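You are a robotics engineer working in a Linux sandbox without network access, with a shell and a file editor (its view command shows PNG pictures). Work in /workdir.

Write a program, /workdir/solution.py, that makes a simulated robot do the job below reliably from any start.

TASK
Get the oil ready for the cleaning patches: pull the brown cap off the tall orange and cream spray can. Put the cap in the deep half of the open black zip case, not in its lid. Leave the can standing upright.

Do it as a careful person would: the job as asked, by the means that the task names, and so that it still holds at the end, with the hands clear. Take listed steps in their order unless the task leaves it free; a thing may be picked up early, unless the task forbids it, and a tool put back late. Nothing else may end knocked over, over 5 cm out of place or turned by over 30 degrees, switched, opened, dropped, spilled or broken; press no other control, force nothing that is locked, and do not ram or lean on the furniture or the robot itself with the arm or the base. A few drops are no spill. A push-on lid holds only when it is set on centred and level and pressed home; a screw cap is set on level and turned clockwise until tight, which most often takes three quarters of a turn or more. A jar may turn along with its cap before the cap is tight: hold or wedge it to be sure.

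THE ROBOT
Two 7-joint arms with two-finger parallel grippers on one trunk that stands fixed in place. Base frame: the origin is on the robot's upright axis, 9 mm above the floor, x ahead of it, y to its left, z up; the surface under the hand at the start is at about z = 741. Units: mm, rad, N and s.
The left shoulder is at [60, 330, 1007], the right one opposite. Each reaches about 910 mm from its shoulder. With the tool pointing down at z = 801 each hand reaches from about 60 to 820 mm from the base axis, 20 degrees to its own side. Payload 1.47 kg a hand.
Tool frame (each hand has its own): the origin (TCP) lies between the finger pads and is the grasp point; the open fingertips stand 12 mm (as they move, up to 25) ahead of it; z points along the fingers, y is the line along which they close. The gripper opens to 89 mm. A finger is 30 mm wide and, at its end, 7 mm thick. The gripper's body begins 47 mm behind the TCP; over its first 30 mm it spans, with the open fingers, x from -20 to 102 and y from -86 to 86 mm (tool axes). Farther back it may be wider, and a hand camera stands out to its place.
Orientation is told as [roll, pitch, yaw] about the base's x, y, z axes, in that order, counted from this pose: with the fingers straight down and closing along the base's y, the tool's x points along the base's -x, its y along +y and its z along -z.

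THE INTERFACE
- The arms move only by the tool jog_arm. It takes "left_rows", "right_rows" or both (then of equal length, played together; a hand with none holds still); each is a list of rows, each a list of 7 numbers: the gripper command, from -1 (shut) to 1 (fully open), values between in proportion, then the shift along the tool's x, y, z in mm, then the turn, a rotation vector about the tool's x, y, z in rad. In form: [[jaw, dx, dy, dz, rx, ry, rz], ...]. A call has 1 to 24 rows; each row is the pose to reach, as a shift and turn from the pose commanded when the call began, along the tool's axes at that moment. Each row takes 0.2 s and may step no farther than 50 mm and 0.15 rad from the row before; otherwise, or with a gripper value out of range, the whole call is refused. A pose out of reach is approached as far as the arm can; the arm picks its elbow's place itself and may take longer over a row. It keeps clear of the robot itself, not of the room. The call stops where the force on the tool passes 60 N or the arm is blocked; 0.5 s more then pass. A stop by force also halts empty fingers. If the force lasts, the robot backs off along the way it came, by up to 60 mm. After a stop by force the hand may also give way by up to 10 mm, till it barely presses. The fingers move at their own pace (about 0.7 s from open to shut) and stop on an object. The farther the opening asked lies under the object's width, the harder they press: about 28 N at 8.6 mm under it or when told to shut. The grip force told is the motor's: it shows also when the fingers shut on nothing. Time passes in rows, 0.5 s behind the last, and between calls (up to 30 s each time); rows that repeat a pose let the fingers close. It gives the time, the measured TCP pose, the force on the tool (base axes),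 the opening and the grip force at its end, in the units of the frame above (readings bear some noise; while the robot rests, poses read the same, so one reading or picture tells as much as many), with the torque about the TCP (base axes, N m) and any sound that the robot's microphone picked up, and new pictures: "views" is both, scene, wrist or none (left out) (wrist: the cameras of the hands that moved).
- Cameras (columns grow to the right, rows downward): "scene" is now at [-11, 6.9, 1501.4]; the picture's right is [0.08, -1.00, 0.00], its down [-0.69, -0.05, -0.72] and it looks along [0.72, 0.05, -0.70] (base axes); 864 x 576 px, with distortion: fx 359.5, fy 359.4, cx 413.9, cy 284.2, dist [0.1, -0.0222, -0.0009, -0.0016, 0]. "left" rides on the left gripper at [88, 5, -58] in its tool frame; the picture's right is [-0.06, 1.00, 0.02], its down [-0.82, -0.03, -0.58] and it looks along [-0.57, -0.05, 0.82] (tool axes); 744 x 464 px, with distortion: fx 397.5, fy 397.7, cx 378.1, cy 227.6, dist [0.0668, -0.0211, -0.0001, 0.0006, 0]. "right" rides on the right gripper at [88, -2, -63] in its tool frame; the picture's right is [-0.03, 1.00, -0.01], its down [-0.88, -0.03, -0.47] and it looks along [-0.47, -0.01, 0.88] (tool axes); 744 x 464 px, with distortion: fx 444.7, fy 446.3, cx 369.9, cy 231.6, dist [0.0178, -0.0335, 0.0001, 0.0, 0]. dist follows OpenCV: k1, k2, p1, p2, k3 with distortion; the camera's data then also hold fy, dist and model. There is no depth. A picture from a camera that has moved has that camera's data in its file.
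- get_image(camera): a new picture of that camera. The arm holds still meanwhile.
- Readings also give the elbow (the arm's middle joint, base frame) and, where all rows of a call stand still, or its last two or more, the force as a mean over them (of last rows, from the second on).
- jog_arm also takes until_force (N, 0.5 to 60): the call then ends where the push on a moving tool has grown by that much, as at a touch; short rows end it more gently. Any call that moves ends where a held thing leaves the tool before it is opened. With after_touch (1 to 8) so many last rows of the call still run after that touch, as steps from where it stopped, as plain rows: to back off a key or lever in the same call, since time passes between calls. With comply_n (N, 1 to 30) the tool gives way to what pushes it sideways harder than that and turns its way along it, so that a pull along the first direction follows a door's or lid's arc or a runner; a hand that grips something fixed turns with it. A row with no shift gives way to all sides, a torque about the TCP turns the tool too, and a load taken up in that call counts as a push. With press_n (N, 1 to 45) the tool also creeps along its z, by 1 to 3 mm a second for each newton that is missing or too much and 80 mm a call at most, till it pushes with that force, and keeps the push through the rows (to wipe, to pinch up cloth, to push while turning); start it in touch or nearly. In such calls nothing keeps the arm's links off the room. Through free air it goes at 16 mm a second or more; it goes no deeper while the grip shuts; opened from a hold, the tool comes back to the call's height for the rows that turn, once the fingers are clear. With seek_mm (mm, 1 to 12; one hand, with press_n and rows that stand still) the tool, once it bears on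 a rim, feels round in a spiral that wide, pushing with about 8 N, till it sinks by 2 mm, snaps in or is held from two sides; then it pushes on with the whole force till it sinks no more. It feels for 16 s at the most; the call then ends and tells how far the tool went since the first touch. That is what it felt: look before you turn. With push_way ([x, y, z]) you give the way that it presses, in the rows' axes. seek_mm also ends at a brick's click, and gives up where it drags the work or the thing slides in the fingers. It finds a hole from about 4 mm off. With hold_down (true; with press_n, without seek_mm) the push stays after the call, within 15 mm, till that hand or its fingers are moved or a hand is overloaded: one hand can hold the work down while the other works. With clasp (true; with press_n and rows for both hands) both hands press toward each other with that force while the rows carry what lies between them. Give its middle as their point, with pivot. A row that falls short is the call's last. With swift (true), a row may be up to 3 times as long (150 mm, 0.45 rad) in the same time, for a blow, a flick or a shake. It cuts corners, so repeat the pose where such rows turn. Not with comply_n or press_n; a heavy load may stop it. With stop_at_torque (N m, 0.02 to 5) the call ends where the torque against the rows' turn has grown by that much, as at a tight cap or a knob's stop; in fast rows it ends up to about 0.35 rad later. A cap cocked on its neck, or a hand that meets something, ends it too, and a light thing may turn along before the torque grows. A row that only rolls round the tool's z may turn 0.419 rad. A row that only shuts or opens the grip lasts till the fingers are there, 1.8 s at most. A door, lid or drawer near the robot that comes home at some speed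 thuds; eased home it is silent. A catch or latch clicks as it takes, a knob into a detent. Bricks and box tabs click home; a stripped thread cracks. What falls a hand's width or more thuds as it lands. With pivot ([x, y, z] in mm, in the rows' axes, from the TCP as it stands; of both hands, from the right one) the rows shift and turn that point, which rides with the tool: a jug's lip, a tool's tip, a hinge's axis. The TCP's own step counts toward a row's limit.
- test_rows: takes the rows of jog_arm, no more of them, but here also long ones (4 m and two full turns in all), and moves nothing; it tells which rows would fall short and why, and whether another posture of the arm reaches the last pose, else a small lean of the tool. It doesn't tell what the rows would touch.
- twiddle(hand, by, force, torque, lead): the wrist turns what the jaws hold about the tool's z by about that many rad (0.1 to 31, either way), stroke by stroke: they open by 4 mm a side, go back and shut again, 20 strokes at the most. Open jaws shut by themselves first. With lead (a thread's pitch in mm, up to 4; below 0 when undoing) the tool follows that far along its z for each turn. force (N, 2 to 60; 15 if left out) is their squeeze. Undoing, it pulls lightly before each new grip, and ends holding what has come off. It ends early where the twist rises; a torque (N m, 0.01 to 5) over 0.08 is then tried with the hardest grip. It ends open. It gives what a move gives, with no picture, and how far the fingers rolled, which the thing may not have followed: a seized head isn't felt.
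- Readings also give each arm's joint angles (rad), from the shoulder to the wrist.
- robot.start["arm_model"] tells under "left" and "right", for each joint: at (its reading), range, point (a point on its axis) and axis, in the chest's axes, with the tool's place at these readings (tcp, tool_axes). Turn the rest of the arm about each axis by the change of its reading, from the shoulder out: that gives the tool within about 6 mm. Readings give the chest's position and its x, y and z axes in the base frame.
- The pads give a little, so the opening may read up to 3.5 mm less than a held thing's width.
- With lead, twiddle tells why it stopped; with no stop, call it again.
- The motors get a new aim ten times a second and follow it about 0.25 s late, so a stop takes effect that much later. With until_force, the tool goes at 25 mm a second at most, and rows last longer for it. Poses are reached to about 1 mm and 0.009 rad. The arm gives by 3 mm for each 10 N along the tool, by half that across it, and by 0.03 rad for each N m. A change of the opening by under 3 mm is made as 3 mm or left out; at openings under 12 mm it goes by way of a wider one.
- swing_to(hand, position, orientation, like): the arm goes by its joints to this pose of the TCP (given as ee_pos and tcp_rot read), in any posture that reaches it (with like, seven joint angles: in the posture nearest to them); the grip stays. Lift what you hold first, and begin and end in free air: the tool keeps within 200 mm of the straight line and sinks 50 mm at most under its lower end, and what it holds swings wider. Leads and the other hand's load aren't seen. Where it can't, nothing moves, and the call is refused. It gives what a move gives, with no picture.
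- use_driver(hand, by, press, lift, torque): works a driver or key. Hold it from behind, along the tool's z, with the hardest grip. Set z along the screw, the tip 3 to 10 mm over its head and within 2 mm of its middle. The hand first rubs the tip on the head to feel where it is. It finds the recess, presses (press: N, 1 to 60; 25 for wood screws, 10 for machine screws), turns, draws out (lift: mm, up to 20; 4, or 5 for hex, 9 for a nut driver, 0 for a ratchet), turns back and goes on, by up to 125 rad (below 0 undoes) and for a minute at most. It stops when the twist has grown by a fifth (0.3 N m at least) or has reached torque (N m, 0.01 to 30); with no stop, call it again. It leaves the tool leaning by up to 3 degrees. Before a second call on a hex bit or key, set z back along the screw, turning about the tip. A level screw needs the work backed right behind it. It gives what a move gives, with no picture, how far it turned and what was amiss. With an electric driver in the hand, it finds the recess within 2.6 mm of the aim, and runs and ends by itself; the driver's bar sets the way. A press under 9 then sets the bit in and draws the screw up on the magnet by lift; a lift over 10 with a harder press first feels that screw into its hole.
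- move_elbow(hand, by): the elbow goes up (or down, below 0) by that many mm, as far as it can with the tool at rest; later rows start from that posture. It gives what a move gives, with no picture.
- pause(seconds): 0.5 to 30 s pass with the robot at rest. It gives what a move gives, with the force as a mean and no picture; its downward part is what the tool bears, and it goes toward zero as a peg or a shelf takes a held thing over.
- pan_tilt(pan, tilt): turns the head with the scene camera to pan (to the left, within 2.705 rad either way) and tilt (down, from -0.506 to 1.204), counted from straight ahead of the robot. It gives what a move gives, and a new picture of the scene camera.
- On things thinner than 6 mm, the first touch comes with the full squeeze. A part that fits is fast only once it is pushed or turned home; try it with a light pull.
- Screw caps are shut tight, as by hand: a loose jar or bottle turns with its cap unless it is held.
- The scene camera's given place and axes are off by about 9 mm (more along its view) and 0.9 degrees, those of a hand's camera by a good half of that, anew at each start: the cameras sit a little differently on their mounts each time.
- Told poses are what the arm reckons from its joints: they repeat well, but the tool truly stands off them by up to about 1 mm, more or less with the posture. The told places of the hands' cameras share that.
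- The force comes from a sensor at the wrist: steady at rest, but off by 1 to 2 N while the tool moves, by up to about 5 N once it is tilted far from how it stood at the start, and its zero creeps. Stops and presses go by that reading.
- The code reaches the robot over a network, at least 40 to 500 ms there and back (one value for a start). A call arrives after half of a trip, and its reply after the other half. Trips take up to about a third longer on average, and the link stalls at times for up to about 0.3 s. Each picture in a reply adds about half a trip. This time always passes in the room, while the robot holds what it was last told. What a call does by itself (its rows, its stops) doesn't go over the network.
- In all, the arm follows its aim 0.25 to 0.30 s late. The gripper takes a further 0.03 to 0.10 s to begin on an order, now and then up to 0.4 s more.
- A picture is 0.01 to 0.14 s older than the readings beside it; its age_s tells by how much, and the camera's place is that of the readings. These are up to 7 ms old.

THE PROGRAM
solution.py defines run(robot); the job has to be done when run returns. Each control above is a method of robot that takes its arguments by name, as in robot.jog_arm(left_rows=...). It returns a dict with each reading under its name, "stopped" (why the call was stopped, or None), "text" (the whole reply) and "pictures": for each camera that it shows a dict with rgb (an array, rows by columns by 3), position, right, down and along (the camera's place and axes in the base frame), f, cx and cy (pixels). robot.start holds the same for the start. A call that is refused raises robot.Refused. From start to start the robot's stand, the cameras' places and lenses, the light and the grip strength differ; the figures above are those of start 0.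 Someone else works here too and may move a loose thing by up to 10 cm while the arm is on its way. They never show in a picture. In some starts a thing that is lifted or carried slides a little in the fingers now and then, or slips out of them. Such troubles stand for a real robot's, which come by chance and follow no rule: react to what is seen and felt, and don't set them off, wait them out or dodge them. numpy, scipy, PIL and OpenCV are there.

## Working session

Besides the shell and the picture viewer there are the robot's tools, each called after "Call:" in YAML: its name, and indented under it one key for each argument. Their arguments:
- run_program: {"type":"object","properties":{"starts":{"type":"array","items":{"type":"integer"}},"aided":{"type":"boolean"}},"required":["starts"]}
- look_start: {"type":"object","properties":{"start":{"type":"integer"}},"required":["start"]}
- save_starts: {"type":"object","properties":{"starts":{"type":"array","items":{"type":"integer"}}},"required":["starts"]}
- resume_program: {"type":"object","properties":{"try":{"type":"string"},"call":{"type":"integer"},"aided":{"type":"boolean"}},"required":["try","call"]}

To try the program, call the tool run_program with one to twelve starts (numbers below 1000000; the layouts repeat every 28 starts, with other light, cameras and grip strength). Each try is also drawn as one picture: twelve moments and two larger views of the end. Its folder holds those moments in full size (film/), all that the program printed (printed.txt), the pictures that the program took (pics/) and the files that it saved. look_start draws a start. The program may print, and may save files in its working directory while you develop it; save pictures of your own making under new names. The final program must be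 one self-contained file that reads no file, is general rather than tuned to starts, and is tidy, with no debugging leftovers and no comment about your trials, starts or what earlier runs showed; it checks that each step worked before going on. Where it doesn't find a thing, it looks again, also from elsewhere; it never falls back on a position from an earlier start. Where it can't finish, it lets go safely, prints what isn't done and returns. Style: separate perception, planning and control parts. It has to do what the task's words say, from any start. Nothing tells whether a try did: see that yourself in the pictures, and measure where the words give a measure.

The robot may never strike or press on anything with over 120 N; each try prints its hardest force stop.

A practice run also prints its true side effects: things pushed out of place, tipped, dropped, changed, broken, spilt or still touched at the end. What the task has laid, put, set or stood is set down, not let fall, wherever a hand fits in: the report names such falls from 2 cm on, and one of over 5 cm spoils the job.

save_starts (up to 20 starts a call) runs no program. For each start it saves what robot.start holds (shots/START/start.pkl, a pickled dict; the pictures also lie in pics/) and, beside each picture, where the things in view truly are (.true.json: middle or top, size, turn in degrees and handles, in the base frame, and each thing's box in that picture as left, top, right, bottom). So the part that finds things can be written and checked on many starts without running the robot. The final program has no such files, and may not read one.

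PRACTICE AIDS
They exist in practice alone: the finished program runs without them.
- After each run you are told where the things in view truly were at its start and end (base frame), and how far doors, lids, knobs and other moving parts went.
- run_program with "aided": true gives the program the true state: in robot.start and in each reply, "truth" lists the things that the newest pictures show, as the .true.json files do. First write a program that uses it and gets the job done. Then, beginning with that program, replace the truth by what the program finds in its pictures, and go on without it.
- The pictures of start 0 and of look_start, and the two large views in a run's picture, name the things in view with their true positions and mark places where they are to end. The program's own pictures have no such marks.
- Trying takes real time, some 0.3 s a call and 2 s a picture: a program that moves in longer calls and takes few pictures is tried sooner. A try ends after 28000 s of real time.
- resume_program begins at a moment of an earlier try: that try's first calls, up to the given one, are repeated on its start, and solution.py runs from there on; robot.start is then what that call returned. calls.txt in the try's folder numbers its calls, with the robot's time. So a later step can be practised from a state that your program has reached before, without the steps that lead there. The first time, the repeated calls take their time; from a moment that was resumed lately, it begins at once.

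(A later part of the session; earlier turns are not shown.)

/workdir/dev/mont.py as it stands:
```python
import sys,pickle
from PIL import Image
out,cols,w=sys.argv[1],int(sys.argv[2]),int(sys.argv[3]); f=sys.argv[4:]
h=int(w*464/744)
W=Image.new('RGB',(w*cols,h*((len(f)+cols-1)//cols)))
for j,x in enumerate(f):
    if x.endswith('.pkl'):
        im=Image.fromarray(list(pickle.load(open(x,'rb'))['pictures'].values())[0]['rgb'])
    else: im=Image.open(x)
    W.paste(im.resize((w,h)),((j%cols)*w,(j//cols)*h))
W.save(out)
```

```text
truly, at the start (base frame, mm): gun oil can middle [896.0, -152.0, 824.0], turned -97.0 degrees; cleaning kit case top [334.0, 273.0, 754.0], turned -87.0 degrees; kit case lid middle [345.0, 115.0, 770.0], turned to 189.6 degrees (shut 0.0, open 200.0); patch tin lid middle [313.0, 254.0, 776.0], turned -89.0 degrees; lid middle [376.0, 242.0, 767.0], turned -179.0 degrees; cleaning kit case middle [334.0, 268.0, 773.0], turned -87.0 degrees; patch tin middle [313.0, 254.0, 766.0], turned -89.0 degrees; small oil bottle middle [374.0, 279.0, 767.0], turned -179.0 degrees; rifle trigger middle [516.0, 264.0, 783.0], turned to -0.0 degrees (shut 0.0, open 10.0); muzzle guide middle [318.0, 314.0, 766.0], turned -79.0 degrees; air rifle middle [491.0, 341.0, 787.0], turned -58.0 degrees; kit case zip middle [284.0, 353.0, 788.0], slid to -0.0 (shut 0.0, open 92.0); safety catch middle [586.0, 258.0, 814.0], slid to -4.0 (shut -4.0, open 4.0); instruction card middle [431.0, 376.0, 780.0], its own corners [[374.0, 426.0, 750.0], [434.0, 301.0, 750.0], [487.0, 326.0, 810.0], [428.0, 451.0, 810.0]], 79% lying open; cleaning patch middle [517.0, -412.0, 746.0], its own corners [[503.0, -379.0, 748.0], [514.0, -449.0, 746.0], [531.0, -446.0,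 746.0], [521.0, -376.0, 746.0]], 100% lying open; scope zoom ring middle [620.0, 313.0, 833.0], turned to 0.0 degrees (shut 0.0, open 90.0)
truly, at the end (base frame, mm): gun oil can middle [895.0, -152.0, 824.0], turned -96.0 degrees; cleaning kit case top [334.0, 273.0, 754.0], turned -87.0 degrees; gun oil can button middle [895.0, -151.0, 908.0], slid to -0.0 (shut 0.0, open 3.0); empty rifle magazine middle [841.0, -143.0, 765.0], turned -103.0 degrees; gun oil can cap middle [320.0, 257.0, 804.0], turned -109.0 degrees; swab pot middle [787.0, -409.0, 797.0], turned -100.0 degrees; patch tin lid middle [313.0, 254.0, 776.0], turned -89.0 degrees; kit case zip middle [284.0, 353.0, 788.0], slid to -0.0 (shut 0.0, open 92.0); cleaning kit case middle [335.0, 268.0, 773.0], turned -87.0 degrees; patch tin middle [313.0, 254.0, 766.0], turned -89.0 degrees; lid middle [376.0, 242.0, 767.0], turned -177.0 degrees; muzzle guide middle [318.0, 314.0, 766.0], turned -79.0 degrees; small oil bottle middle [374.0, 279.0, 767.0], turned -177.0 degrees; clear pump cover middle [971.0, -42.0, 763.0], turned -89.0 degrees; kit case lid middle [345.0, 115.0, 770.0], turned to 189.6 degrees (shut 0.0, open 200.0); instruction card middle [431.0, 376.0, 780.0], its own corners [[374.0, 426.0, 750.0], [434.0, 301.0, 750.0], [487.0, 326.0, 810.0], [428.0, 451.0, 810.0]], 79% lying open
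truly, parts that move: kit case lid turns from 0 (shut) to 200 (open) degrees: 189.6 at the start, 189.5 to 189.6 on the way, 189.6 at the end; rifle trigger turns from 0 (shut) to 10 (open) degrees: -0 at the start, -0 to -0 on the way, -0 at the end; kit case zip slides from 0 (shut) to 92 (open) mm: -0 at the start, -0 to -0 on the way, -0 at the end; safety catch slides from -4 (shut) to 4 (open) mm: -4 at the start, -4 to -4 on the way, -4 at the end; scope zoom ring turns from 0 (shut) to 90 (open) degrees: 0 at the start, 0 to 0 on the way, 0 at the end; scope objective lens turns from 0 (shut) to 96 (open) degrees: 48 at the start, 48 to 48 on the way, 48 at the end; elevation dial turns from -90 (shut) to 90 (open) degrees: -0 at the start, -0 to -0 on the way, -0 at the end; windage dial turns from -90 (shut) to 90 (open) degrees: 0 at the start, 0 to 0 on the way, 0 at the end
pull -0.8 grip 27.6

start 8: the program ran to its end; ended at 63 s after 44 calls; force stops 0; side effects: none; picture: runs/005_start8/film.png
truly, at the start (base frame, mm): gun oil can middle [930.0, -255.0, 821.0], turned -94.0 degrees; cleaning kit case top [347.0, 140.0, 751.0], turned -84.0 degrees; air rifle middle [500.0, 217.0, 785.0], turned -55.0 degrees; safety catch middle [600.0, 138.0, 811.0], slid to -4.0 (shut -4.0, open 4.0); rifle trigger middle [530.0, 141.0, 780.0], turned to -0.0 degrees (shut 0.0, open 10.0); lid middle [391.0, 112.0, 764.0], turned -176.0 degrees; small oil bottle middle [387.0, 148.0, 764.0], turned -176.0 degrees; scope zoom ring middle [631.0, 195.0, 830.0], turned to 0.0 degrees (shut 0.0, open 90.0); patch tin lid middle [327.0, 121.0, 774.0], turned -86.0 degrees; cleaning kit case middle [348.0, 136.0, 770.0], turned -84.0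 degrees; kit case lid middle [366.0, -17.0, 767.0], turned to 189.6 degrees (shut 0.0, open 200.0); eyepiece ring middle [674.0, 134.0, 835.0], turned to -0.0 degrees (shut -90.0, open 90.0); instruction card middle [439.0, 248.0, 777.0], its own corners [[380.0, 295.0, 748.0], [445.0, 174.0, 747.0], [497.0, 202.0, 807.0], [432.0, 323.0, 807.0]], 79% lying open; patch tin middle [327.0, 121.0, 763.0], turned -86.0 degrees; gun cleaning mat middle [561.0, 119.0, 743.0], its own corners [[207.0, 582.0, 730.0], [655.0, -458.0, 745.0], [1000.0, -288.0, 745.0], [481.0, 585.0, 727.0]], 100% lying open; elevation dial middle [612.0, 274.0, 838.0], turned to -0.0 degrees (shut -90.0, open 90.0)
truly, at the end (base frame, mm): gun oil can middle [932.0, -255.0, 821.0], turned -94.0 degrees; cleaning kit case top [348.0, 140.0, 751.0], turned -84.0 degrees; gun oil can button middle [932.0, -254.0, 905.0], slid to -0.0 (shut 0.0, open 3.0); empty rifle magazine middle [874.0, -249.0, 761.0], turned -100.0 degrees; gun oil can cap middle [332.0, 124.0, 801.0], turned -102.0 degrees; patch tin lid middle [328.0, 120.0, 774.0], turned -86.0 degrees; kit case zip middle [293.0, 218.0, 785.0], slid to 0.0 (shut 0.0, open 92.0); cleaning kit case middle [348.0, 135.0, 770.0], turned -84.0 degrees; patch tin middle [328.0, 120.0, 763.0], turned -86.0 degrees; small oil bottle middle [387.0, 148.0, 765.0], turned 168.0 degrees; muzzle guide middle [329.0, 181.0, 763.0], turned -76.0 degrees; lid middle [391.0, 111.0, 762.0], turned 168.0 degrees; lab beaker middle [758.0, -526.0, 790.0], turned 34.0 degrees; clear pump cover middle [999.0, -142.0, 760.0], turned -86.0 degrees; kit case lid middle [366.0, -17.0, 767.0], turned to 189.6 degrees (shut 0.0, open 200.0); instruction card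 middle [439.0, 248.0, 777.0], its own corners [[380.0, 295.0, 748.0], [445.0, 174.0, 747.0], [497.0, 202.0, 807.0], [432.0, 323.0, 807.0]], 79% lying open
truly, parts that move: safety catch slides from -4 (shut) to 4 (open) mm: -4 at the start, -4 to -4 on the way, -4 at the end; rifle trigger turns from 0 (shut) to 10 (open) degrees: -0 at the start, -0 to -0 on the way, -0 at the end; scope zoom ring turns from 0 (shut) to 90 (open) degrees: 0 at the start, 0 to 0 on the way, 0 at the end; kit case lid turns from 0 (shut) to 200 (open) degrees: 189.6 at the start, 189.6 to 189.6 on the way, 189.6 at the end; eyepiece ring turns from -90 (shut) to 90 (open) degrees: -0 at the start, -0 to -0 on the way, -0 at the end; elevation dial turns from -90 (shut) to 90 (open) degrees: -0 at the start, -0 to -0 on the way, -0 at the end; scope objective lens turns from 0 (shut) to 96 (open) degrees: 48 at the start, 48 to 48 on the way, 48 at the end; kit case zip slides from 0 (shut) to 92 (open) mm: -0 at the start, -0 to -0 on the way, 0 at the end
pull -4.0 grip 26.0

start 9: the program ran to its end; ended at 73 s after 45 calls; force stops 0; side effects: none; picture: runs/005_start9/film.png
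truly, at the start (base frame, mm): gun oil can middle [911.0, -215.0, 820.0], turned -98.0 degrees; cleaning kit case top [359.0, 222.0, 750.0], turned -88.0 degrees; kit case lid middle [366.0, 65.0, 766.0], turned to 189.6 degrees (shut 0.0, open 200.0); patch tin lid middle [337.0, 205.0, 772.0], turned -90.0 degrees; lid middle [400.0, 191.0, 763.0], turned -180.0 degrees; cleaning kit case middle [359.0, 218.0, 769.0], turned -88.0 degrees; patch tin middle [337.0, 205.0, 762.0], turned -90.0 degrees; small oil bottle middle [399.0, 228.0, 763.0], turned -180.0 degrees; muzzle guide middle [344.0, 264.0, 762.0], turned -80.0 degrees; rifle trigger middle [541.0, 209.0, 779.0], turned to -0.0 degrees (shut 0.0, open 10.0); kit case zip middle [310.0, 304.0, 784.0], slid to 0.0 (shut 0.0, open 92.0); air rifle middle [517.0, 288.0, 783.0], turned -59.0 degrees; safety catch middle [610.0, 202.0, 810.0], slid to -4.0 (shut -4.0, open 4.0); instruction card middle [458.0, 324.0, 776.0], its own corners [[403.0, 375.0, 746.0], [459.0, 249.0, 746.0], [513.0, 273.0, 806.0], [457.0, 399.0, 806.0]], 79% lying open; gun cleaning mat middle [570.0, 185.0, 742.0], its own corners [[251.0, 673.0, 729.0], [621.0, -396.0, 744.0], [978.0, -252.0, 744.0], [525.0, 656.0, 725.0]], 100% lying open; scope zoom ring middle [646.0, 256.0, 829.0], turned to 0.0 degrees (shut 0.0, open 90.0)
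truly, at the end (base frame, mm): gun oil can middle [910.0, -216.0, 820.0], turned -98.0 degrees; cleaning kit case top [359.0, 222.0, 750.0], turned -88.0 degrees; gun oil can button middle [910.0, -215.0, 904.0], slid to -0.0 (shut 0.0, open 3.0); empty rifle magazine middle [856.0, -204.0, 761.0], turned -104.0 degrees; gun oil can cap middle [344.0, 207.0, 800.0], turned -106.0 degrees; patch tin lid middle [338.0, 205.0, 772.0], turned -90.0 degrees; kit case zip middle [311.0, 304.0, 784.0], slid to 0.0 (shut 0.0, open 92.0); cleaning kit case middle [359.0, 218.0, 769.0], turned -88.0 degrees; patch tin middle [338.0, 205.0, 762.0], turned -90.0 degrees; muzzle guide middle [344.0, 264.0, 762.0], turned -80.0 degrees; lid middle [400.0, 191.0, 763.0], turned -179.0 degrees; small oil bottle middle [399.0, 228.0, 763.0], turned -179.0 degrees; swab pot middle [763.0, -487.0, 792.0], turned -76.0 degrees; long cotton swab middle [763.0, -497.0, 808.0], turned 154.0 degrees; clear pump cover middle [988.0, -107.0, 759.0], turned -90.0 degrees; kit case lid middle [366.0, 65.0, 766.0], turned to 189.6 degrees (shut 0.0, open 200.0)
truly, parts that move: kit case lid turns from 0 (shut) to 200 (open) degrees: 189.6 at the start, 189.5 to 189.6 on the way, 189.6 at the end; rifle trigger turns from 0 (shut) to 10 (open) degrees: -0 at the start, -0 to -0 on the way, -0 at the end; kit case zip slides from 0 (shut) to 92 (open) mm: 0 at the start, 0 to 0 on the way, 0 at the end; safety catch slides from -4 (shut) to 4 (open) mm: -4 at the start, -4 to -4 on the way, -4 at the end; scope zoom ring turns from 0 (shut) to 90 (open) degrees: 0 at the start, 0 to 0 on the way, 0 at the end; scope objective lens turns from 0 (shut) to 96 (open) degrees: 48 at the start,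 48 to 48 on the way, 48 at the end; elevation dial turns from -90 (shut) to 90 (open) degrees: -0 at the start, -0 to -0 on the way, -0 at the end; windage dial turns from -90 (shut) to 90 (open) degrees: 0 at the start, 0 to 0 on the way, 0 at the end
pull -7.9 grip 27.7

start 10: the program ran to its end; ended at 73 s after 45 calls; force stops 0; side effects: none; picture: runs/005_start10/film.png
truly, at the start (base frame, mm): gun oil can middle [896.0, -185.0, 831.0], turned -96.0 degrees; cleaning kit case top [330.0, 233.0, 761.0], turned -86.0 degrees; safety catch middle [582.0, 221.0, 822.0], slid to -4.0 (shut -4.0, open 4.0); rifle trigger middle [512.0, 227.0, 791.0], turned to -0.0 degrees (shut 0.0, open 10.0); air rifle middle [486.0, 304.0, 795.0], turned -57.0 degrees; lid middle [372.0, 204.0, 774.0], turned -178.0 degrees; small oil bottle middle [370.0, 240.0, 774.0], turned -178.0 degrees; kit case lid middle [342.0, 76.0, 777.0], turned to 189.6 degrees (shut 0.0, open 200.0); patch tin lid middle [309.0, 215.0, 784.0], turned -88.0 degrees; scope zoom ring middle [616.0, 277.0, 841.0], turned to 0.0 degrees (shut 0.0, open 90.0); eyepiece ring middle [656.0, 214.0, 845.0], turned to -0.0 degrees (shut -90.0, open 90.0); cleaning kit case middle [330.0, 229.0, 781.0], turned -86.0 degrees; patch tin middle [309.0, 215.0, 773.0], turned -88.0 degrees; gun cleaning mat middle [542.0, 204.0, 754.0], its own corners [[207.0, 680.0, 740.0], [613.0, -376.0, 755.0], [965.0, -220.0, 755.0], [481.0, 673.0, 737.0]], 100% lying open; instruction card middle [425.0, 338.0, 788.0], its own corners [[369.0, 387.0, 758.0], [429.0, 263.0, 758.0], [482.0, 289.0, 818.0], [422.0, 413.0, 817.0]], 79% lying open; muzzle guide middle [313.0, 275.0, 773.0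], turned -78.0 degrees
truly, at the end (base frame, mm): gun oil can middle [898.0, -185.0, 831.0], turned -97.0 degrees; cleaning kit case top [331.0, 233.0, 761.0], turned -86.0 degrees; gun oil can button middle [898.0, -185.0, 915.0], slid to -0.0 (shut 0.0, open 3.0); empty rifle magazine middle [841.0, -176.0, 770.0], turned -102.0 degrees; gun oil can cap middle [315.0, 218.0, 811.0], turned -106.0 degrees; long cotton swab middle [846.0, -424.0, 820.0], turned -85.0 degrees; patch tin lid middle [310.0, 215.0, 784.0], turned -88.0 degrees; swab pot middle [835.0, -425.0, 803.0], turned -41.0 degrees; kitchen roll middle [698.0, -462.0, 868.0], turned -147.0 degrees; kit case zip middle [280.0, 313.0, 796.0], slid to 0.0 (shut 0.0, open 92.0); cleaning kit case middle [331.0, 229.0, 781.0], turned -86.0 degrees; patch tin middle [310.0, 215.0, 773.0], turned -88.0 degrees; muzzle guide middle [314.0, 275.0, 774.0], turned -78.0 degrees; lid middle [373.0, 204.0, 775.0], turned -177.0 degrees; small oil bottle middle [371.0, 240.0, 775.0], turned -177.0 degrees; clear pump cover middle [970.0, -74.0, 770.0], turned -88.0 degrees
truly, parts that move: safety catch slides from -4 (shut) to 4 (open) mm: -4 at the start, -4 to -4 on the way, -4 at the end; rifle trigger turns from 0 (shut) to 10 (open) degrees: -0 at the start, -0 to -0 on the way, -0 at the end; kit case lid turns from 0 (shut) to 200 (open) degrees: 189.6 at the start, 189.6 to 189.6 on the way, 189.6 at the end; scope zoom ring turns from 0 (shut) to 90 (open) degrees: 0 at the start, 0 to 0 on the way, 0 at the end; eyepiece ring turns from -90 (shut) to 90 (open) degrees: -0 at the start, -0 to -0 on the way, -0 at the end; scope objective lens turns from 0 (shut) to 96 (open) degrees: 48 at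 the start, 48 to 48 on the way, 48 at the end; elevation dial turns from -90 (shut) to 90 (open) degrees: -0 at the start, -0 to -0 on the way, -0 at the end; windage dial turns from -90 (shut) to 90 (open) degrees: 0 at the start, 0 to 0 on the way, 0 at the end
pull -6.8 grip 27.6

start 11: the program ran to its end; ended at 64 s after 44 calls; force stops 0; side effects: none; picture: runs/005_start11/film.png
truly, at the start (base frame, mm): gun oil can middle [891.0, -142.0, 835.0], turned -98.0 degrees; cleaning kit case top [335.0, 289.0, 765.0], turned -88.0 degrees; lid middle [376.0, 258.0, 778.0], turned -179.0 degrees; rifle trigger middle [517.0, 278.0, 795.0], turned to -0.0 degrees (shut 0.0, open 10.0); air rifle middle [492.0, 356.0, 799.0], turned -58.0 degrees; safety catch middle [587.0, 271.0, 826.0], slid to -4.0 (shut -4.0, open 4.0); kit case lid middle [343.0, 131.0, 782.0], turned to 189.6 degrees (shut 0.0, open 200.0); patch tin lid middle [313.0, 271.0, 788.0], turned -90.0 degrees; small oil bottle middle [375.0, 294.0, 779.0], turned -179.0 degrees; cleaning kit case middle [335.0, 284.0, 785.0], turned -88.0 degrees; patch tin middle [313.0, 271.0, 777.0], turned -90.0 degrees; scope zoom ring middle [621.0, 325.0, 845.0], turned to 0.0 degrees (shut 0.0, open 90.0); eyepiece ring middle [660.0, 262.0, 849.0], turned to -0.0 degrees (shut -90.0, open 90.0); muzzle guide middle [319.0, 330.0, 777.0], turned -80.0 degrees; instruction card middle [433.0, 391.0, 792.0], its own corners [[377.0, 441.0, 762.0], [435.0, 316.0, 762.0], [488.0, 341.0, 822.0], [431.0, 466.0, 822.0]], 79% lying open; gun cleaning mat middle [546.0, 254.0, 758.0], its own corners [[223.0, 738.0, 745.0], [603.0, -327.0, 759.0], [959.0, -179.0, 759.0], [496.0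, 725.0, 741.0]], 100% lying open
truly, at the end (base frame, mm): gun oil can middle [891.0, -144.0, 835.0], turned -98.0 degrees; cleaning kit case top [335.0, 289.0, 765.0], turned -88.0 degrees; gun oil can button middle [891.0, -144.0, 920.0], slid to -0.0 (shut 0.0, open 3.0); empty rifle magazine middle [836.0, -133.0, 775.0], turned -104.0 degrees; gun oil can cap middle [318.0, 274.0, 816.0], turned -107.0 degrees; patch tin lid middle [314.0, 271.0, 788.0], turned -90.0 degrees; kit case zip middle [286.0, 370.0, 800.0], slid to 0.0 (shut 0.0, open 92.0); cleaning kit case middle [336.0, 284.0, 785.0], turned -88.0 degrees; patch tin middle [314.0, 271.0, 777.0], turned -90.0 degrees; muzzle guide middle [320.0, 330.0, 778.0], turned -80.0 degrees; lid middle [377.0, 258.0, 779.0], turned -178.0 degrees; small oil bottle middle [376.0, 294.0, 779.0], turned -178.0 degrees; kitchen roll middle [642.0, -430.0, 873.0], turned -69.0 degrees; clear pump cover middle [967.0, -34.0, 774.0], turned -90.0 degrees; kit case lid middle [344.0, 131.0, 782.0], turned to 189.6 degrees (shut 0.0, open 200.0); instruction card middle [433.0, 391.0, 792.0], its own corners [[377.0, 441.0, 762.0], [435.0, 316.0, 762.0], [488.0, 341.0, 822.0], [431.0, 466.0, 822.0]], 79% lying open
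truly, parts that move: rifle trigger turns from 0 (shut) to 10 (open) degrees: -0 at the start, -0 to -0 on the way, -0 at the end; safety catch slides from -4 (shut) to 4 (open) mm: -4 at the start, -4 to -4 on the way, -4 at the end; kit case lid turns from 0 (shut) to 200 (open) degrees: 189.6 at the start, 189.6 to 189.6 on the way, 189.6 at the end; scope zoom ring turns from 0 (shut) to 90 (open) degrees: 0 at the start, 0 to 0 on the way, 0 at the end; eyepiece ring turns from -90 (shut) to 90 (open) degrees: -0 at the start, -0 to -0 on the way, -0 at the end; scope objective lens turns from 0 (shut) to 96 (open) degrees: 48 at the start, 48 to 48 on the way, 48 at the end; elevation dial turns from -90 (shut) to 90 (open) degrees: -0 at the start, -0 to -0 on the way, -0 at the end; windage dial turns from -90 (shut) to 90 (open) degrees: 0 at the start, 0 to 0 on the way, 0 at the end
pull -3.9 grip 27.3

start 12: the program ran to its end; ended at 65 s after 44 calls; force stops 0; side effects: none; picture: runs/005_start12/film.png
truly, at the start (base frame, mm): gun oil can middle [912.0, -274.0, 832.0], turned -102.0 degrees; cleaning kit case top [393.0, 202.0, 762.0], turned -92.0 degrees; lid middle [432.0, 168.0, 775.0], turned 176.0 degrees; patch tin lid middle [370.0, 186.0, 785.0], turned -94.0 degrees; small oil bottle middle [433.0, 204.0, 775.0], turned 176.0 degrees; cleaning kit case middle [393.0, 197.0, 781.0], turned -92.0 degrees; kit case lid middle [388.0, 44.0, 778.0], turned to 189.6 degrees (shut 0.0, open 200.0); rifle trigger middle [573.0, 176.0, 791.0], turned to -0.0 degrees (shut 0.0, open 10.0); patch tin middle [370.0, 186.0, 774.0], turned -94.0 degrees; air rifle middle [555.0, 255.0, 796.0], turned -63.0 degrees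; muzzle guide middle [381.0, 245.0, 774.0], turned -84.0 degrees; safety catch middle [642.0, 163.0, 822.0], slid to -4.0 (shut -4.0, open 4.0); instruction card middle [499.0, 296.0, 788.0], its own corners [[448.0, 351.0, 759.0], [495.0, 221.0, 758.0], [550.0, 241.0, 818.0], [504.0, 371.0, 818.0]], 79% lying open; scope zoom ring middle [682.0, 214.0, 841.0], turned to 0.0 degrees (shut 0.0, open 90.0); gun cleaning mat middle [601.0, 149.0, 754.0], its own corners [[319.0, 659.0, 741.0], [609.0, -434.0, 756.0], [976.0, -317.0, 756.0], [590.0, 623.0, 738.0]], 100% lying open; eyepiece ring middle [715.0, 148.0, 846.0], turned to -0.0 degrees (shut -90.0, open 90.0)
truly, at the end (base frame, mm): gun oil can middle [913.0, -274.0, 832.0], turned -101.0 degrees; cleaning kit case top [394.0, 202.0, 762.0], turned -93.0 degrees; gun oil can button middle [913.0, -274.0, 916.0], slid to -0.0 (shut 0.0, open 3.0); empty rifle magazine middle [857.0, -260.0, 773.0], turned -108.0 degrees; gun oil can cap middle [376.0, 188.0, 812.0], turned -105.0 degrees; patch tin lid middle [371.0, 186.0, 785.0], turned -94.0 degrees; swab pot middle [805.0, -514.0, 801.0], turned -92.0 degrees; kit case zip middle [352.0, 287.0, 797.0], slid to 0.0 (shut 0.0, open 92.0); cleaning kit case middle [394.0, 197.0, 781.0], turned -93.0 degrees; kitchen roll middle [654.0, -529.0, 869.0], turned 174.0 degrees; patch tin middle [371.0, 186.0, 774.0], turned -94.0 degrees; muzzle guide middle [382.0, 245.0, 775.0], turned -84.0 degrees; lid middle [433.0, 168.0, 775.0], turned 177.0 degrees; small oil bottle middle [435.0, 204.0, 776.0], turned 177.0 degrees; clear pump cover middle [996.0, -172.0, 771.0], turned -94.0 degrees; kit case lid middle [389.0, 44.0, 778.0], turned to 189.6 degrees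 (shut 0.0, open 200.0)
truly, parts that move: kit case lid turns from 0 (shut) to 200 (open) degrees: 189.6 at the start, 189.6 to 189.6 on the way, 189.6 at the end; rifle trigger turns from 0 (shut) to 10 (open) degrees: -0 at the start, -0 to -0 on the way, -0 at the end; safety catch slides from -4 (shut) to 4 (open) mm: -4 at the start, -4 to -4 on the way, -4 at the end; scope zoom ring turns from 0 (shut) to 90 (open) degrees: 0 at the start, 0 to 0 on the way, 0 at the end; eyepiece ring turns from -90 (shut) to 90 (open) degrees: -0 at the start, -0 to -0 on the way, -0 at the end; scope objective lens turns from 0 (shut) to 96 (open) degrees: 48 at the start, 48 to 48 on the way, 48 at the end; gun oil can button slides from 0 (shut) to 3 (open) mm: -0 at the start, -0 to -0 on the way, -0 at the end; kit case zip slides from 0 (shut) to 92 (open) mm: -0 at the start, -0 to -0 on the way, 0 at the end
pull -2.9 grip 24.6
```

```bash
cd /workdir
python3 - <<'EOF'
import re,glob,ast
import numpy as np
for d in sorted(glob.glob('runs/005_*'),key=lambda s:int(s.split('start')[1])):
    L=open(d+'/log.txt').read().split('\n'); oc=[];op=[]
    for a,b in zip(L,L[1:]):
        m=re.match(r'(\w+) (left|right) ([\d.]+) (\[[^]]*\]).*gap ([\d.]+)',a)
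        if m and b.startswith('   truth') and float(m[5])<55:
            p=np.array(eval(m[4])); T={t[0]:t for t in eval(b[9:])}
            k='oil can' if m[2]=='right' else 'can cap'
            if k in T and (m[1]!='pull'): (oc if m[2]=='right' else op).append(f"{T[k][1][2]-p[2]:.0f}/{T[k][3]}")
    print(d[9:],' '.join(oc),'|',' '.join(op), [l for l in L if 'SOUND' in l][:2])
EOF
python3 dev/mont.py pics/v.png 3 560 runs/005_start{0,1,4,7,8,10,11,12,6}/s0.pkl
```

```text
start0 -26/0 -26/0 -27/0 -26/0 -26/0 -26/0 | -10/0 -10/0 -10/20 -10/0 -10/0 -11/0 ['   SOUND heard pop']
start1 -26/2 -25/1 -26/1 -34/1 -34/1 -34/1 | -9/1 -10/1 -6/21 0/4 -0/4 -0/3 ['   SOUND heard pop']
start2 -27/1 -27/1 -29/1 -27/1 -27/1 -27/1 | -12/1 -11/0 -12/20 -12/1 -12/0 -11/0 ['   SOUND heard pop']
start4 -27/0 -27/0 -26/0 -27/0 -26/0 -27/0 | -10/0 -9/0 -9/20 -10/1 -10/0 -10/0 ['   SOUND heard pop']
start5 -26/0 -26/0 -33/0 -37/0 -38/1 -43/0 | -10/0 -11/0 -10/20 -11/0 -11/0 -10/0 ['   SOUND heard pop']
start6 -25/0 -26/0 -25/0 -26/0 -25/0 -25/0 | -9/0 -9/1 -8/20 -9/0 -9/0 -9/0 ['   SOUND heard pop']
start7 -26/0 -26/1 -26/0 -26/0 -26/0 -26/0 | -8/0 -8/1 -8/20 -8/1 -8/1 -8/1 ['   SOUND heard pop']
start8 -26/0 -27/0 -34/0 -42/0 -43/1 -42/1 | -8/0 -8/1 -8/20 -5/1 -5/1 -5/1 ['   SOUND heard pop']
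start9 -25/0 -25/1 -26/0 -26/0 -25/0 -26/1 | -8/0 -9/0 -7/20 -9/0 -9/0 -8/0 ['   SOUND heard pop']
start10 -26/0 -25/0 -25/0 -26/0 -26/1 -26/0 | -11/0 -10/1 -10/20 -11/0 -10/0 -11/0 ['   SOUND heard pop']
start11 -27/0 -27/1 -27/0 -26/1 -26/0 -27/0 | -8/0 -9/0 -7/20 -8/0 -7/0 -7/0 ['   SOUND heard pop']
start12 -27/0 -28/1 -27/1 -27/1 -26/1 -27/1 | -9/0 -9/0 -9/20 -10/0 -10/0 -9/0 ['   SOUND heard pop']
```

View /workdir/pics/v.png

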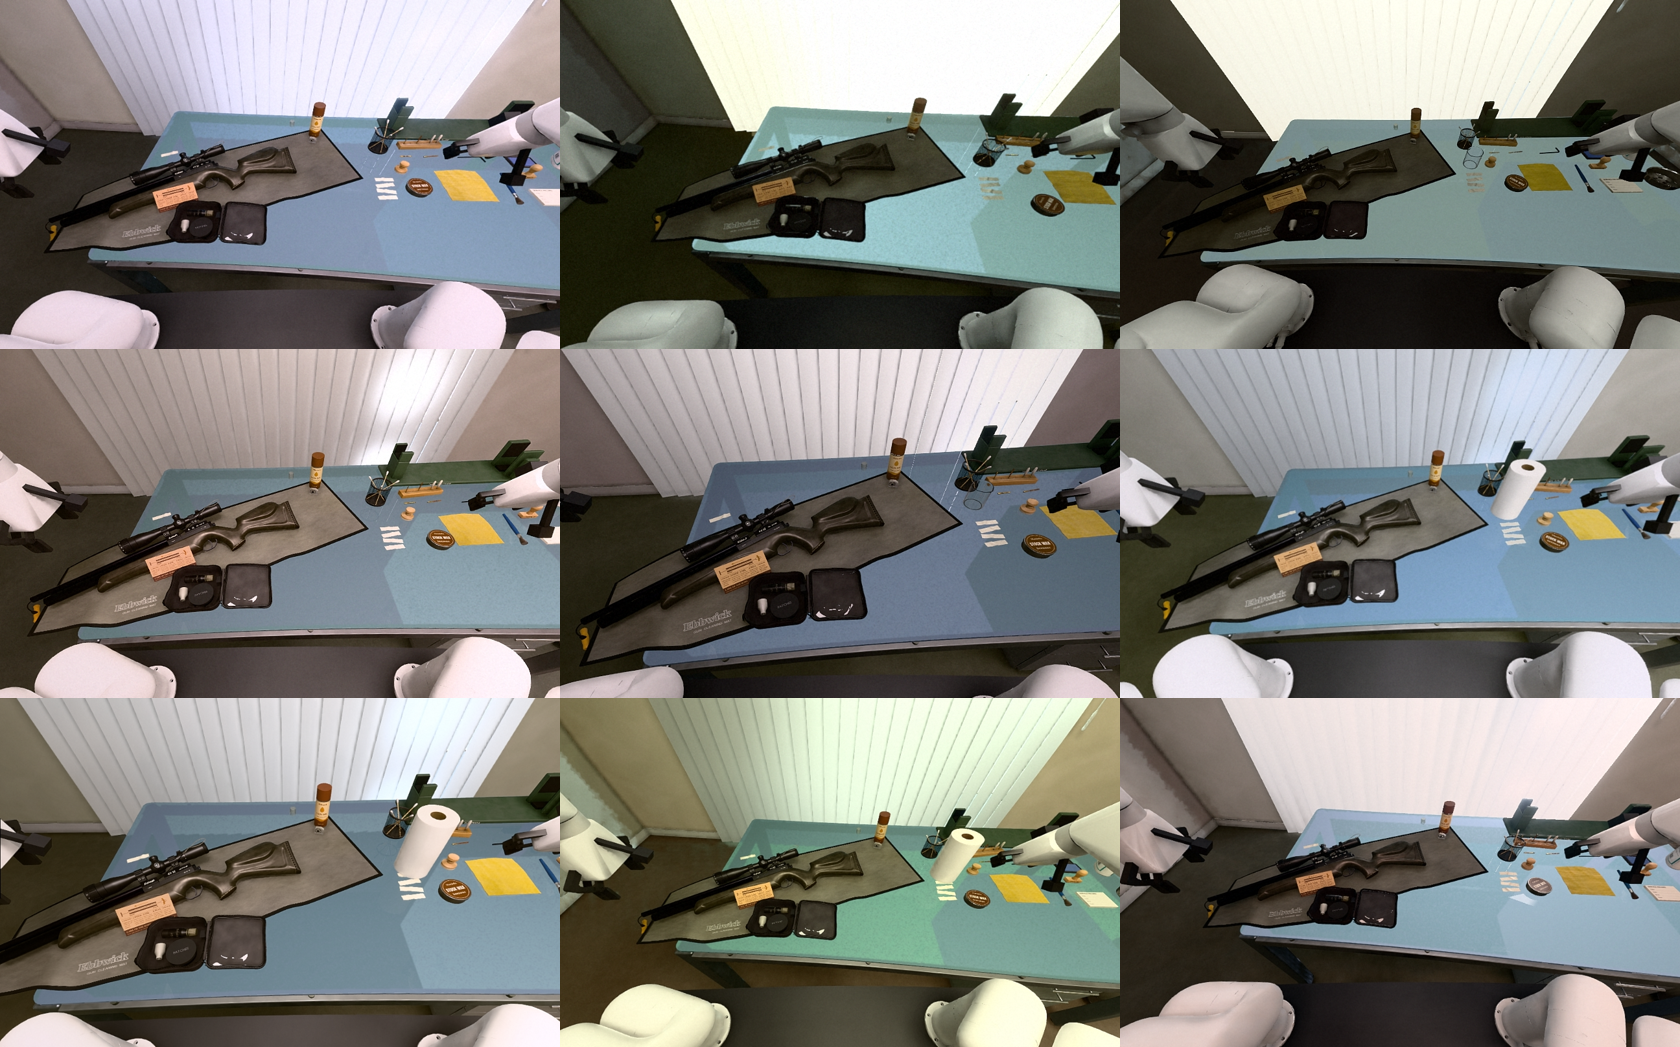

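```bash
cd /workdir; python3 dev/mont.py pics/v.png 3 520 runs/005_start{0,1,2,4,5,6,7,8,9,10,11,12}/d2.pkl; grep -A1 -h "left" runs/005_start1/log.txt | grep -v '^--' | sed -n '13,30p' | cut -c1-150
```

```text
pull left 40.1 [500.2, -130.5, 980.9] [0.0, -0.002, -2.444] F [-0.1, -0.2, -0.3] T [0.04, -0.02, 0.0] gap 51.6 27.2 q [0.424, 0.684, 0.63, 1.148, -0.3
   SOUND heard pop
move left 42.7 [499.4, -128.7, 1049.8] [0.0, -0.002, -2.444] F [0.4, -0.5, -0.5] T [0.07, 0.05, 0.0] gap 51.6 27.5 q [0.51, 0.71, 0.607, 0.88, -0.382,
   truth [('oil can', [500.0, -128.0, 886.0], -60.0, 1), ('can cap', [500.0, -128.0, 1040.0], -60.0, 1), ('tin lid', [386.0, 148.0, 772.0], -96.0, 0)]
move left 46.0 [366.5, 118.8, 1005.5] [0.0, 0.347, 3.14] F [0.3, -1.4, -0.4] T [0.17, 0.04, 0.12] gap 51.6 27.7 q [0.187, -0.637, 0.461, 2.543, 0.094,
   truth [('oil can', [500.0, -128.0, 886.0], -60.0, 1), ('can cap', [369.0, 119.0, 999.0], -101.0, 21), ('tin lid', [386.0, 148.0, 772.0], -96.0, 0)]
move left 47.8 [376.6, 146.7, 905.8] [0.002, 0.01, 3.141] F [-0.2, -0.5, 0.5] T [0.08, -0.04, 0.01] gap 51.3 26.7 q [0.145, -0.297, 0.372, 2.515, 0.13
   truth [('oil can', [500.0, -128.0, 886.0], -60.0, 1), ('can cap', [376.0, 147.0, 906.0], -103.0, 4), ('tin lid', [386.0, 148.0, 772.0], -96.0, 0)]
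move left 49.4 [391.2, 151.0, 841.3] [0.004, 0.0, -3.141] F [-0.1, -0.5, -0.5] T [0.08, -0.02, 0.0] gap 51.3 26.6 q [0.113, -0.106, 0.384, 2.553, 0.06
   truth [('oil can', [500.0, -128.0, 886.0], -60.0, 1), ('can cap', [391.0, 151.0, 841.0], -103.0, 4), ('tin lid', [386.0, 148.0, 772.0], -96.0, 0)]
move left 53.7 [391.6, 151.1, 800.3] [-0.005, -0.002, 3.142] F [0.4, 0.4, 1.0] T [-0.03, 0.01, 0.0] gap 51.3 26.5 q [0.108, 0.017, 0.386, 2.576, -0.01
   truth [('oil can', [500.0, -128.0, 886.0], -60.0, 1), ('can cap', [391.0, 151.0, 800.0], -103.0, 3), ('tin lid', [388.0, 148.0, 772.0], -96.0, 1)]
grip left 55.1 [391.6, 151.1, 800.2] [-0.005, -0.004, 3.142] F [0.0, 0.2, -0.2] T [-0.03, -0.01, 0.01] gap 64.5 0.1 q [0.108, 0.017, 0.386, 2.576, -0.
   truth [('oil can', [500.0, -128.0, 886.0], -60.0, 1), ('can cap', [392.0, 151.0, 799.0], -103.0, 0), ('tin lid', [388.0, 148.0, 772.0], -96.0, 0)]
move left 57.1 [391.8, 151.6, 906.0] [0.003, 0.0, 3.14] F [-0.2, -0.5, 0.1] T [0.07, -0.04, 0.01] gap 64.5 0.1 q [0.129, -0.25, 0.354, 2.471, 0.113, 0
   truth [('oil can', [500.0, -128.0, 886.0], -60.0, 1), ('can cap', [392.0, 151.0, 799.0], -103.0, 0), ('tin lid', [388.0, 148.0, 772.0], -96.0, 0)]
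move left 59.1 [386.2, 148.6, 1025.7] [0.003, 0.0, 3.14] F [0.1, -0.3, -0.2] T [0.06, 0.0, 0.01] gap 64.5 0.1 q [0.136, -0.379, 0.316, 2.227, 0.124, 1
   truth [('oil can', [500.0, -128.0, 886.0], -60.0, 1), ('can cap', [392.0, 151.0, 799.0], -103.0, 0), ('tin lid', [388.0, 148.0, 772.0], -96.0, 0)]
```

View /workdir/pics/v.png

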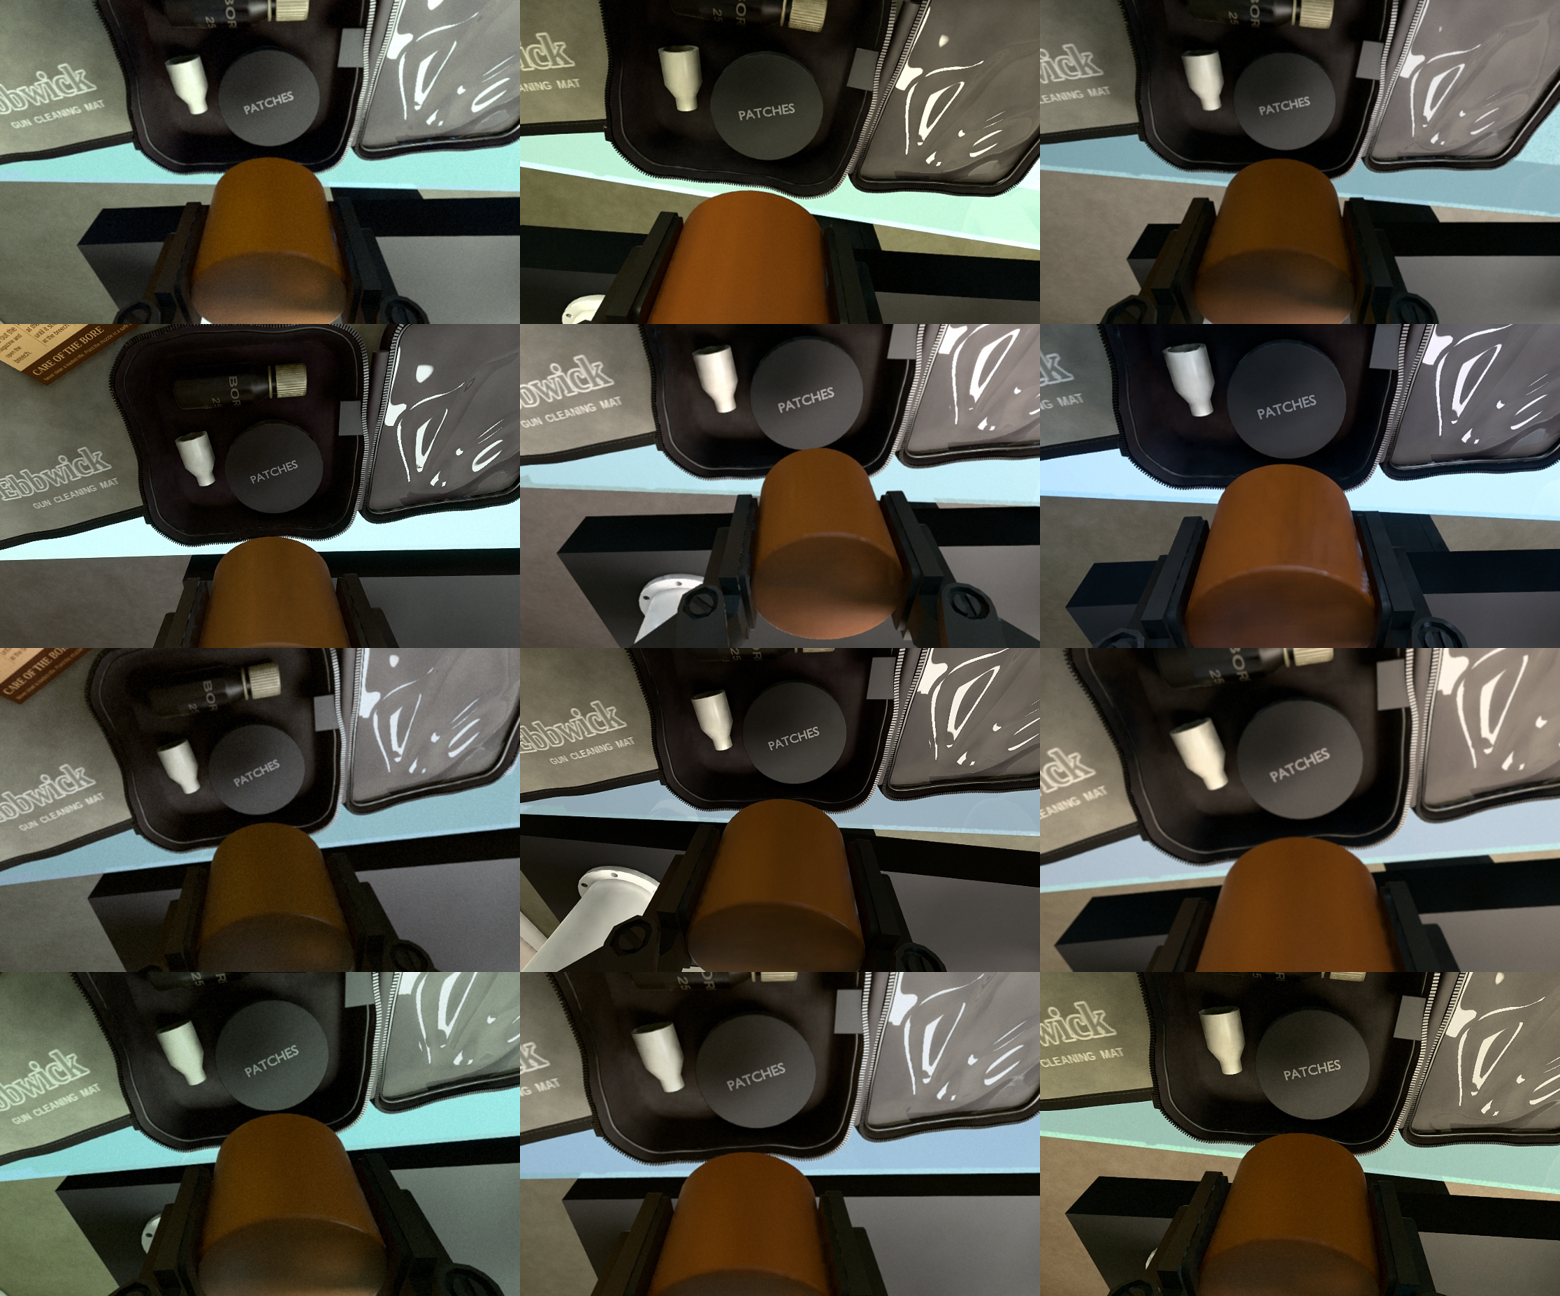

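```bash
cd /workdir; cat > dev/t1.py <<'EOF'
import pickle, numpy as np, cv2
from PIL import Image
np.set_printoptions(precision=2,suppress=True,linewidth=200)
R0=np.diag([-1.,1,-1])
A=[]
for i in range(16):
    s=pickle.load(open(f'shots/{i}/start.pkl','rb'))
    for h in ['left','right']:
        p=s['pictures'][h]; a=R0@p['along']
        A.append([*(R0@(p['position']-s[h+'_ee_pos'])),np.degrees(np.arctan2(-a[0],a[2])),np.degrees(np.arcsin(a[1])),p['f'],*p['rgb'].shape[:2], s['pictures']['scene']['f']])
A=np.array(A); print(A.min(0)); print(A.max(0)); print({pickle.load(open(f'shots/{i}/start.pkl','rb'))['pictures'][c].get('model') for i in range(16) for c in ['left','right','scene']})
def proj(p,X):
    d=X-p['position']; z=d@p['along']; x=d@p['right']/z; y=d@p['down']/z
    k1,k2,p1,p2,k3=p['dist']; r=x*x+y*y; g=1+k1*r+k2*r*r
    return (p['f']*(x*g+2*p1*x*y+p2*(r+2*x*x))+p['cx']).astype('f4'),(p['fy']*(y*g+p1*(r+2*y*y)+2*p2*x*y)+p['cy']).astype('f4')
W=Image.new('RGB',(1600,900))
for j,i in enumerate([0,1,2,4,5,6,7,8,9,10,11,12]):
    r=pickle.load(open(f'runs/005_start{i}/'+('s0' if j<8 else 'd1')+'.pkl','rb')); p=list(r['pictures'].values())[0]
    c=[t for t in r['truth'] if t['name']=='cleaning kit case' and 'centre' in t][0]
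    y=np.radians(c['yaw']+90); u=np.array([np.cos(y),np.sin(y),0]); v=np.array([-np.sin(y),np.cos(y),0])
    a,b=np.meshgrid(150-np.arange(300),130-np.arange(400),indexing='ij')
    X=np.array(c['centre'])+[0,0,7]+a[...,None]*u+b[...,None]*v
    im=cv2.remap(p['rgb'],*proj(p,X),cv2.INTER_LINEAR); im=(255*(im/255.)**0.6).astype('u1')
    W.paste(Image.fromarray(im),((j%4)*400,(j//4)*300))
W.save('pics/v.png')
EOF
python3 dev/t1.py
```

```text
[ 84.6   -6.6  -65.5   26.24  -3.64 382.5  464.   744.   320.  ]
[ 95.3    5.9  -57.2   35.65   4.   475.4  464.   744.   444.8 ]
{'radial'}Traceback (most recent call last):
  File "/workdir/dev/t1.py", line 19, in <module>
    c=[t for t in r['truth'] if t['name']=='cleaning kit case' and 'centre' in t][0]
      ~~~~~~~~~~~~~~~~~~~~~~~~~~~~~~~~~~~~~~~~~~~~~~~~~~~~~~~~~~~~~~~~~~~~~~~~~~~^^^
IndexError: list index out of range
```

View /workdir/pics/v.png

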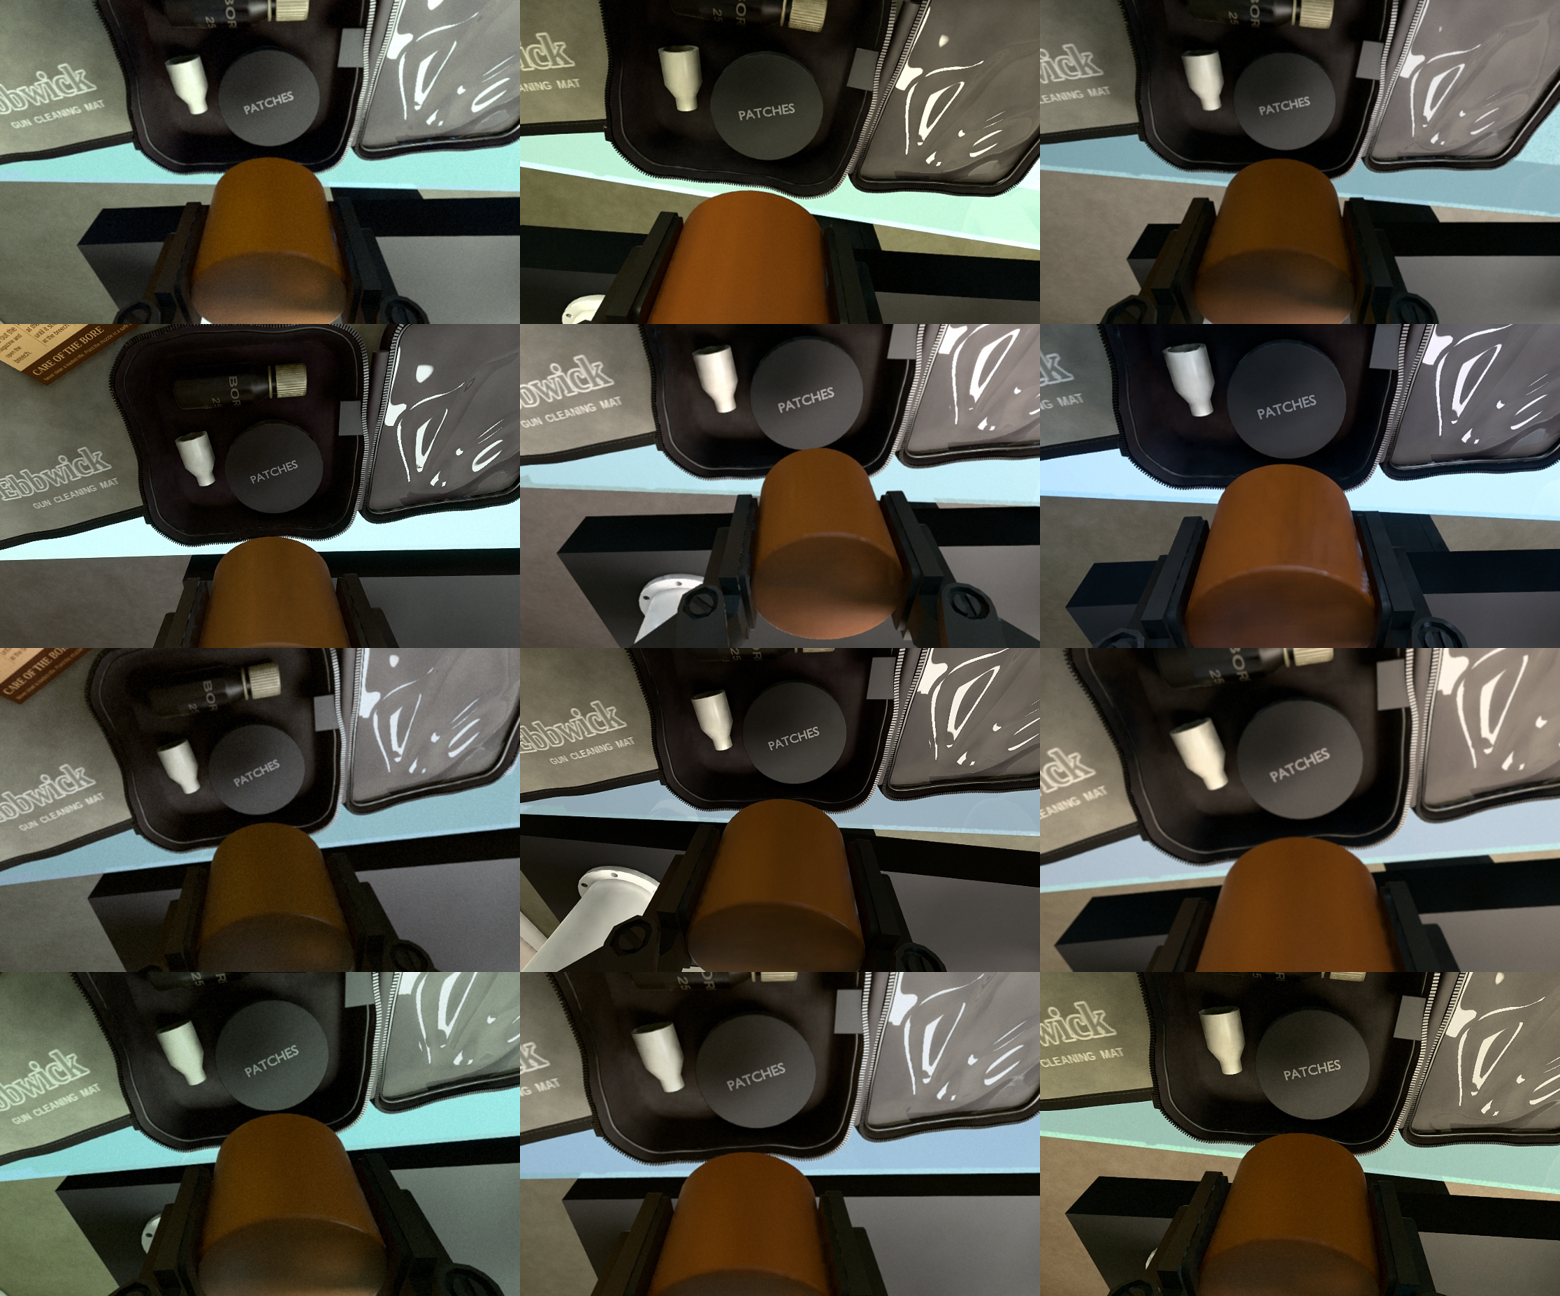

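```bash
cd /workdir; sed -i "s/c=\[t for t in r\['truth'\]/import json; c=[t for t in json.load(open(f'shots\/{i}\/pics\/000_scene.true.json'))['things']/" dev/t1.py; python3 dev/t1.py >/dev/null && echo ok
```

```text
ok
```

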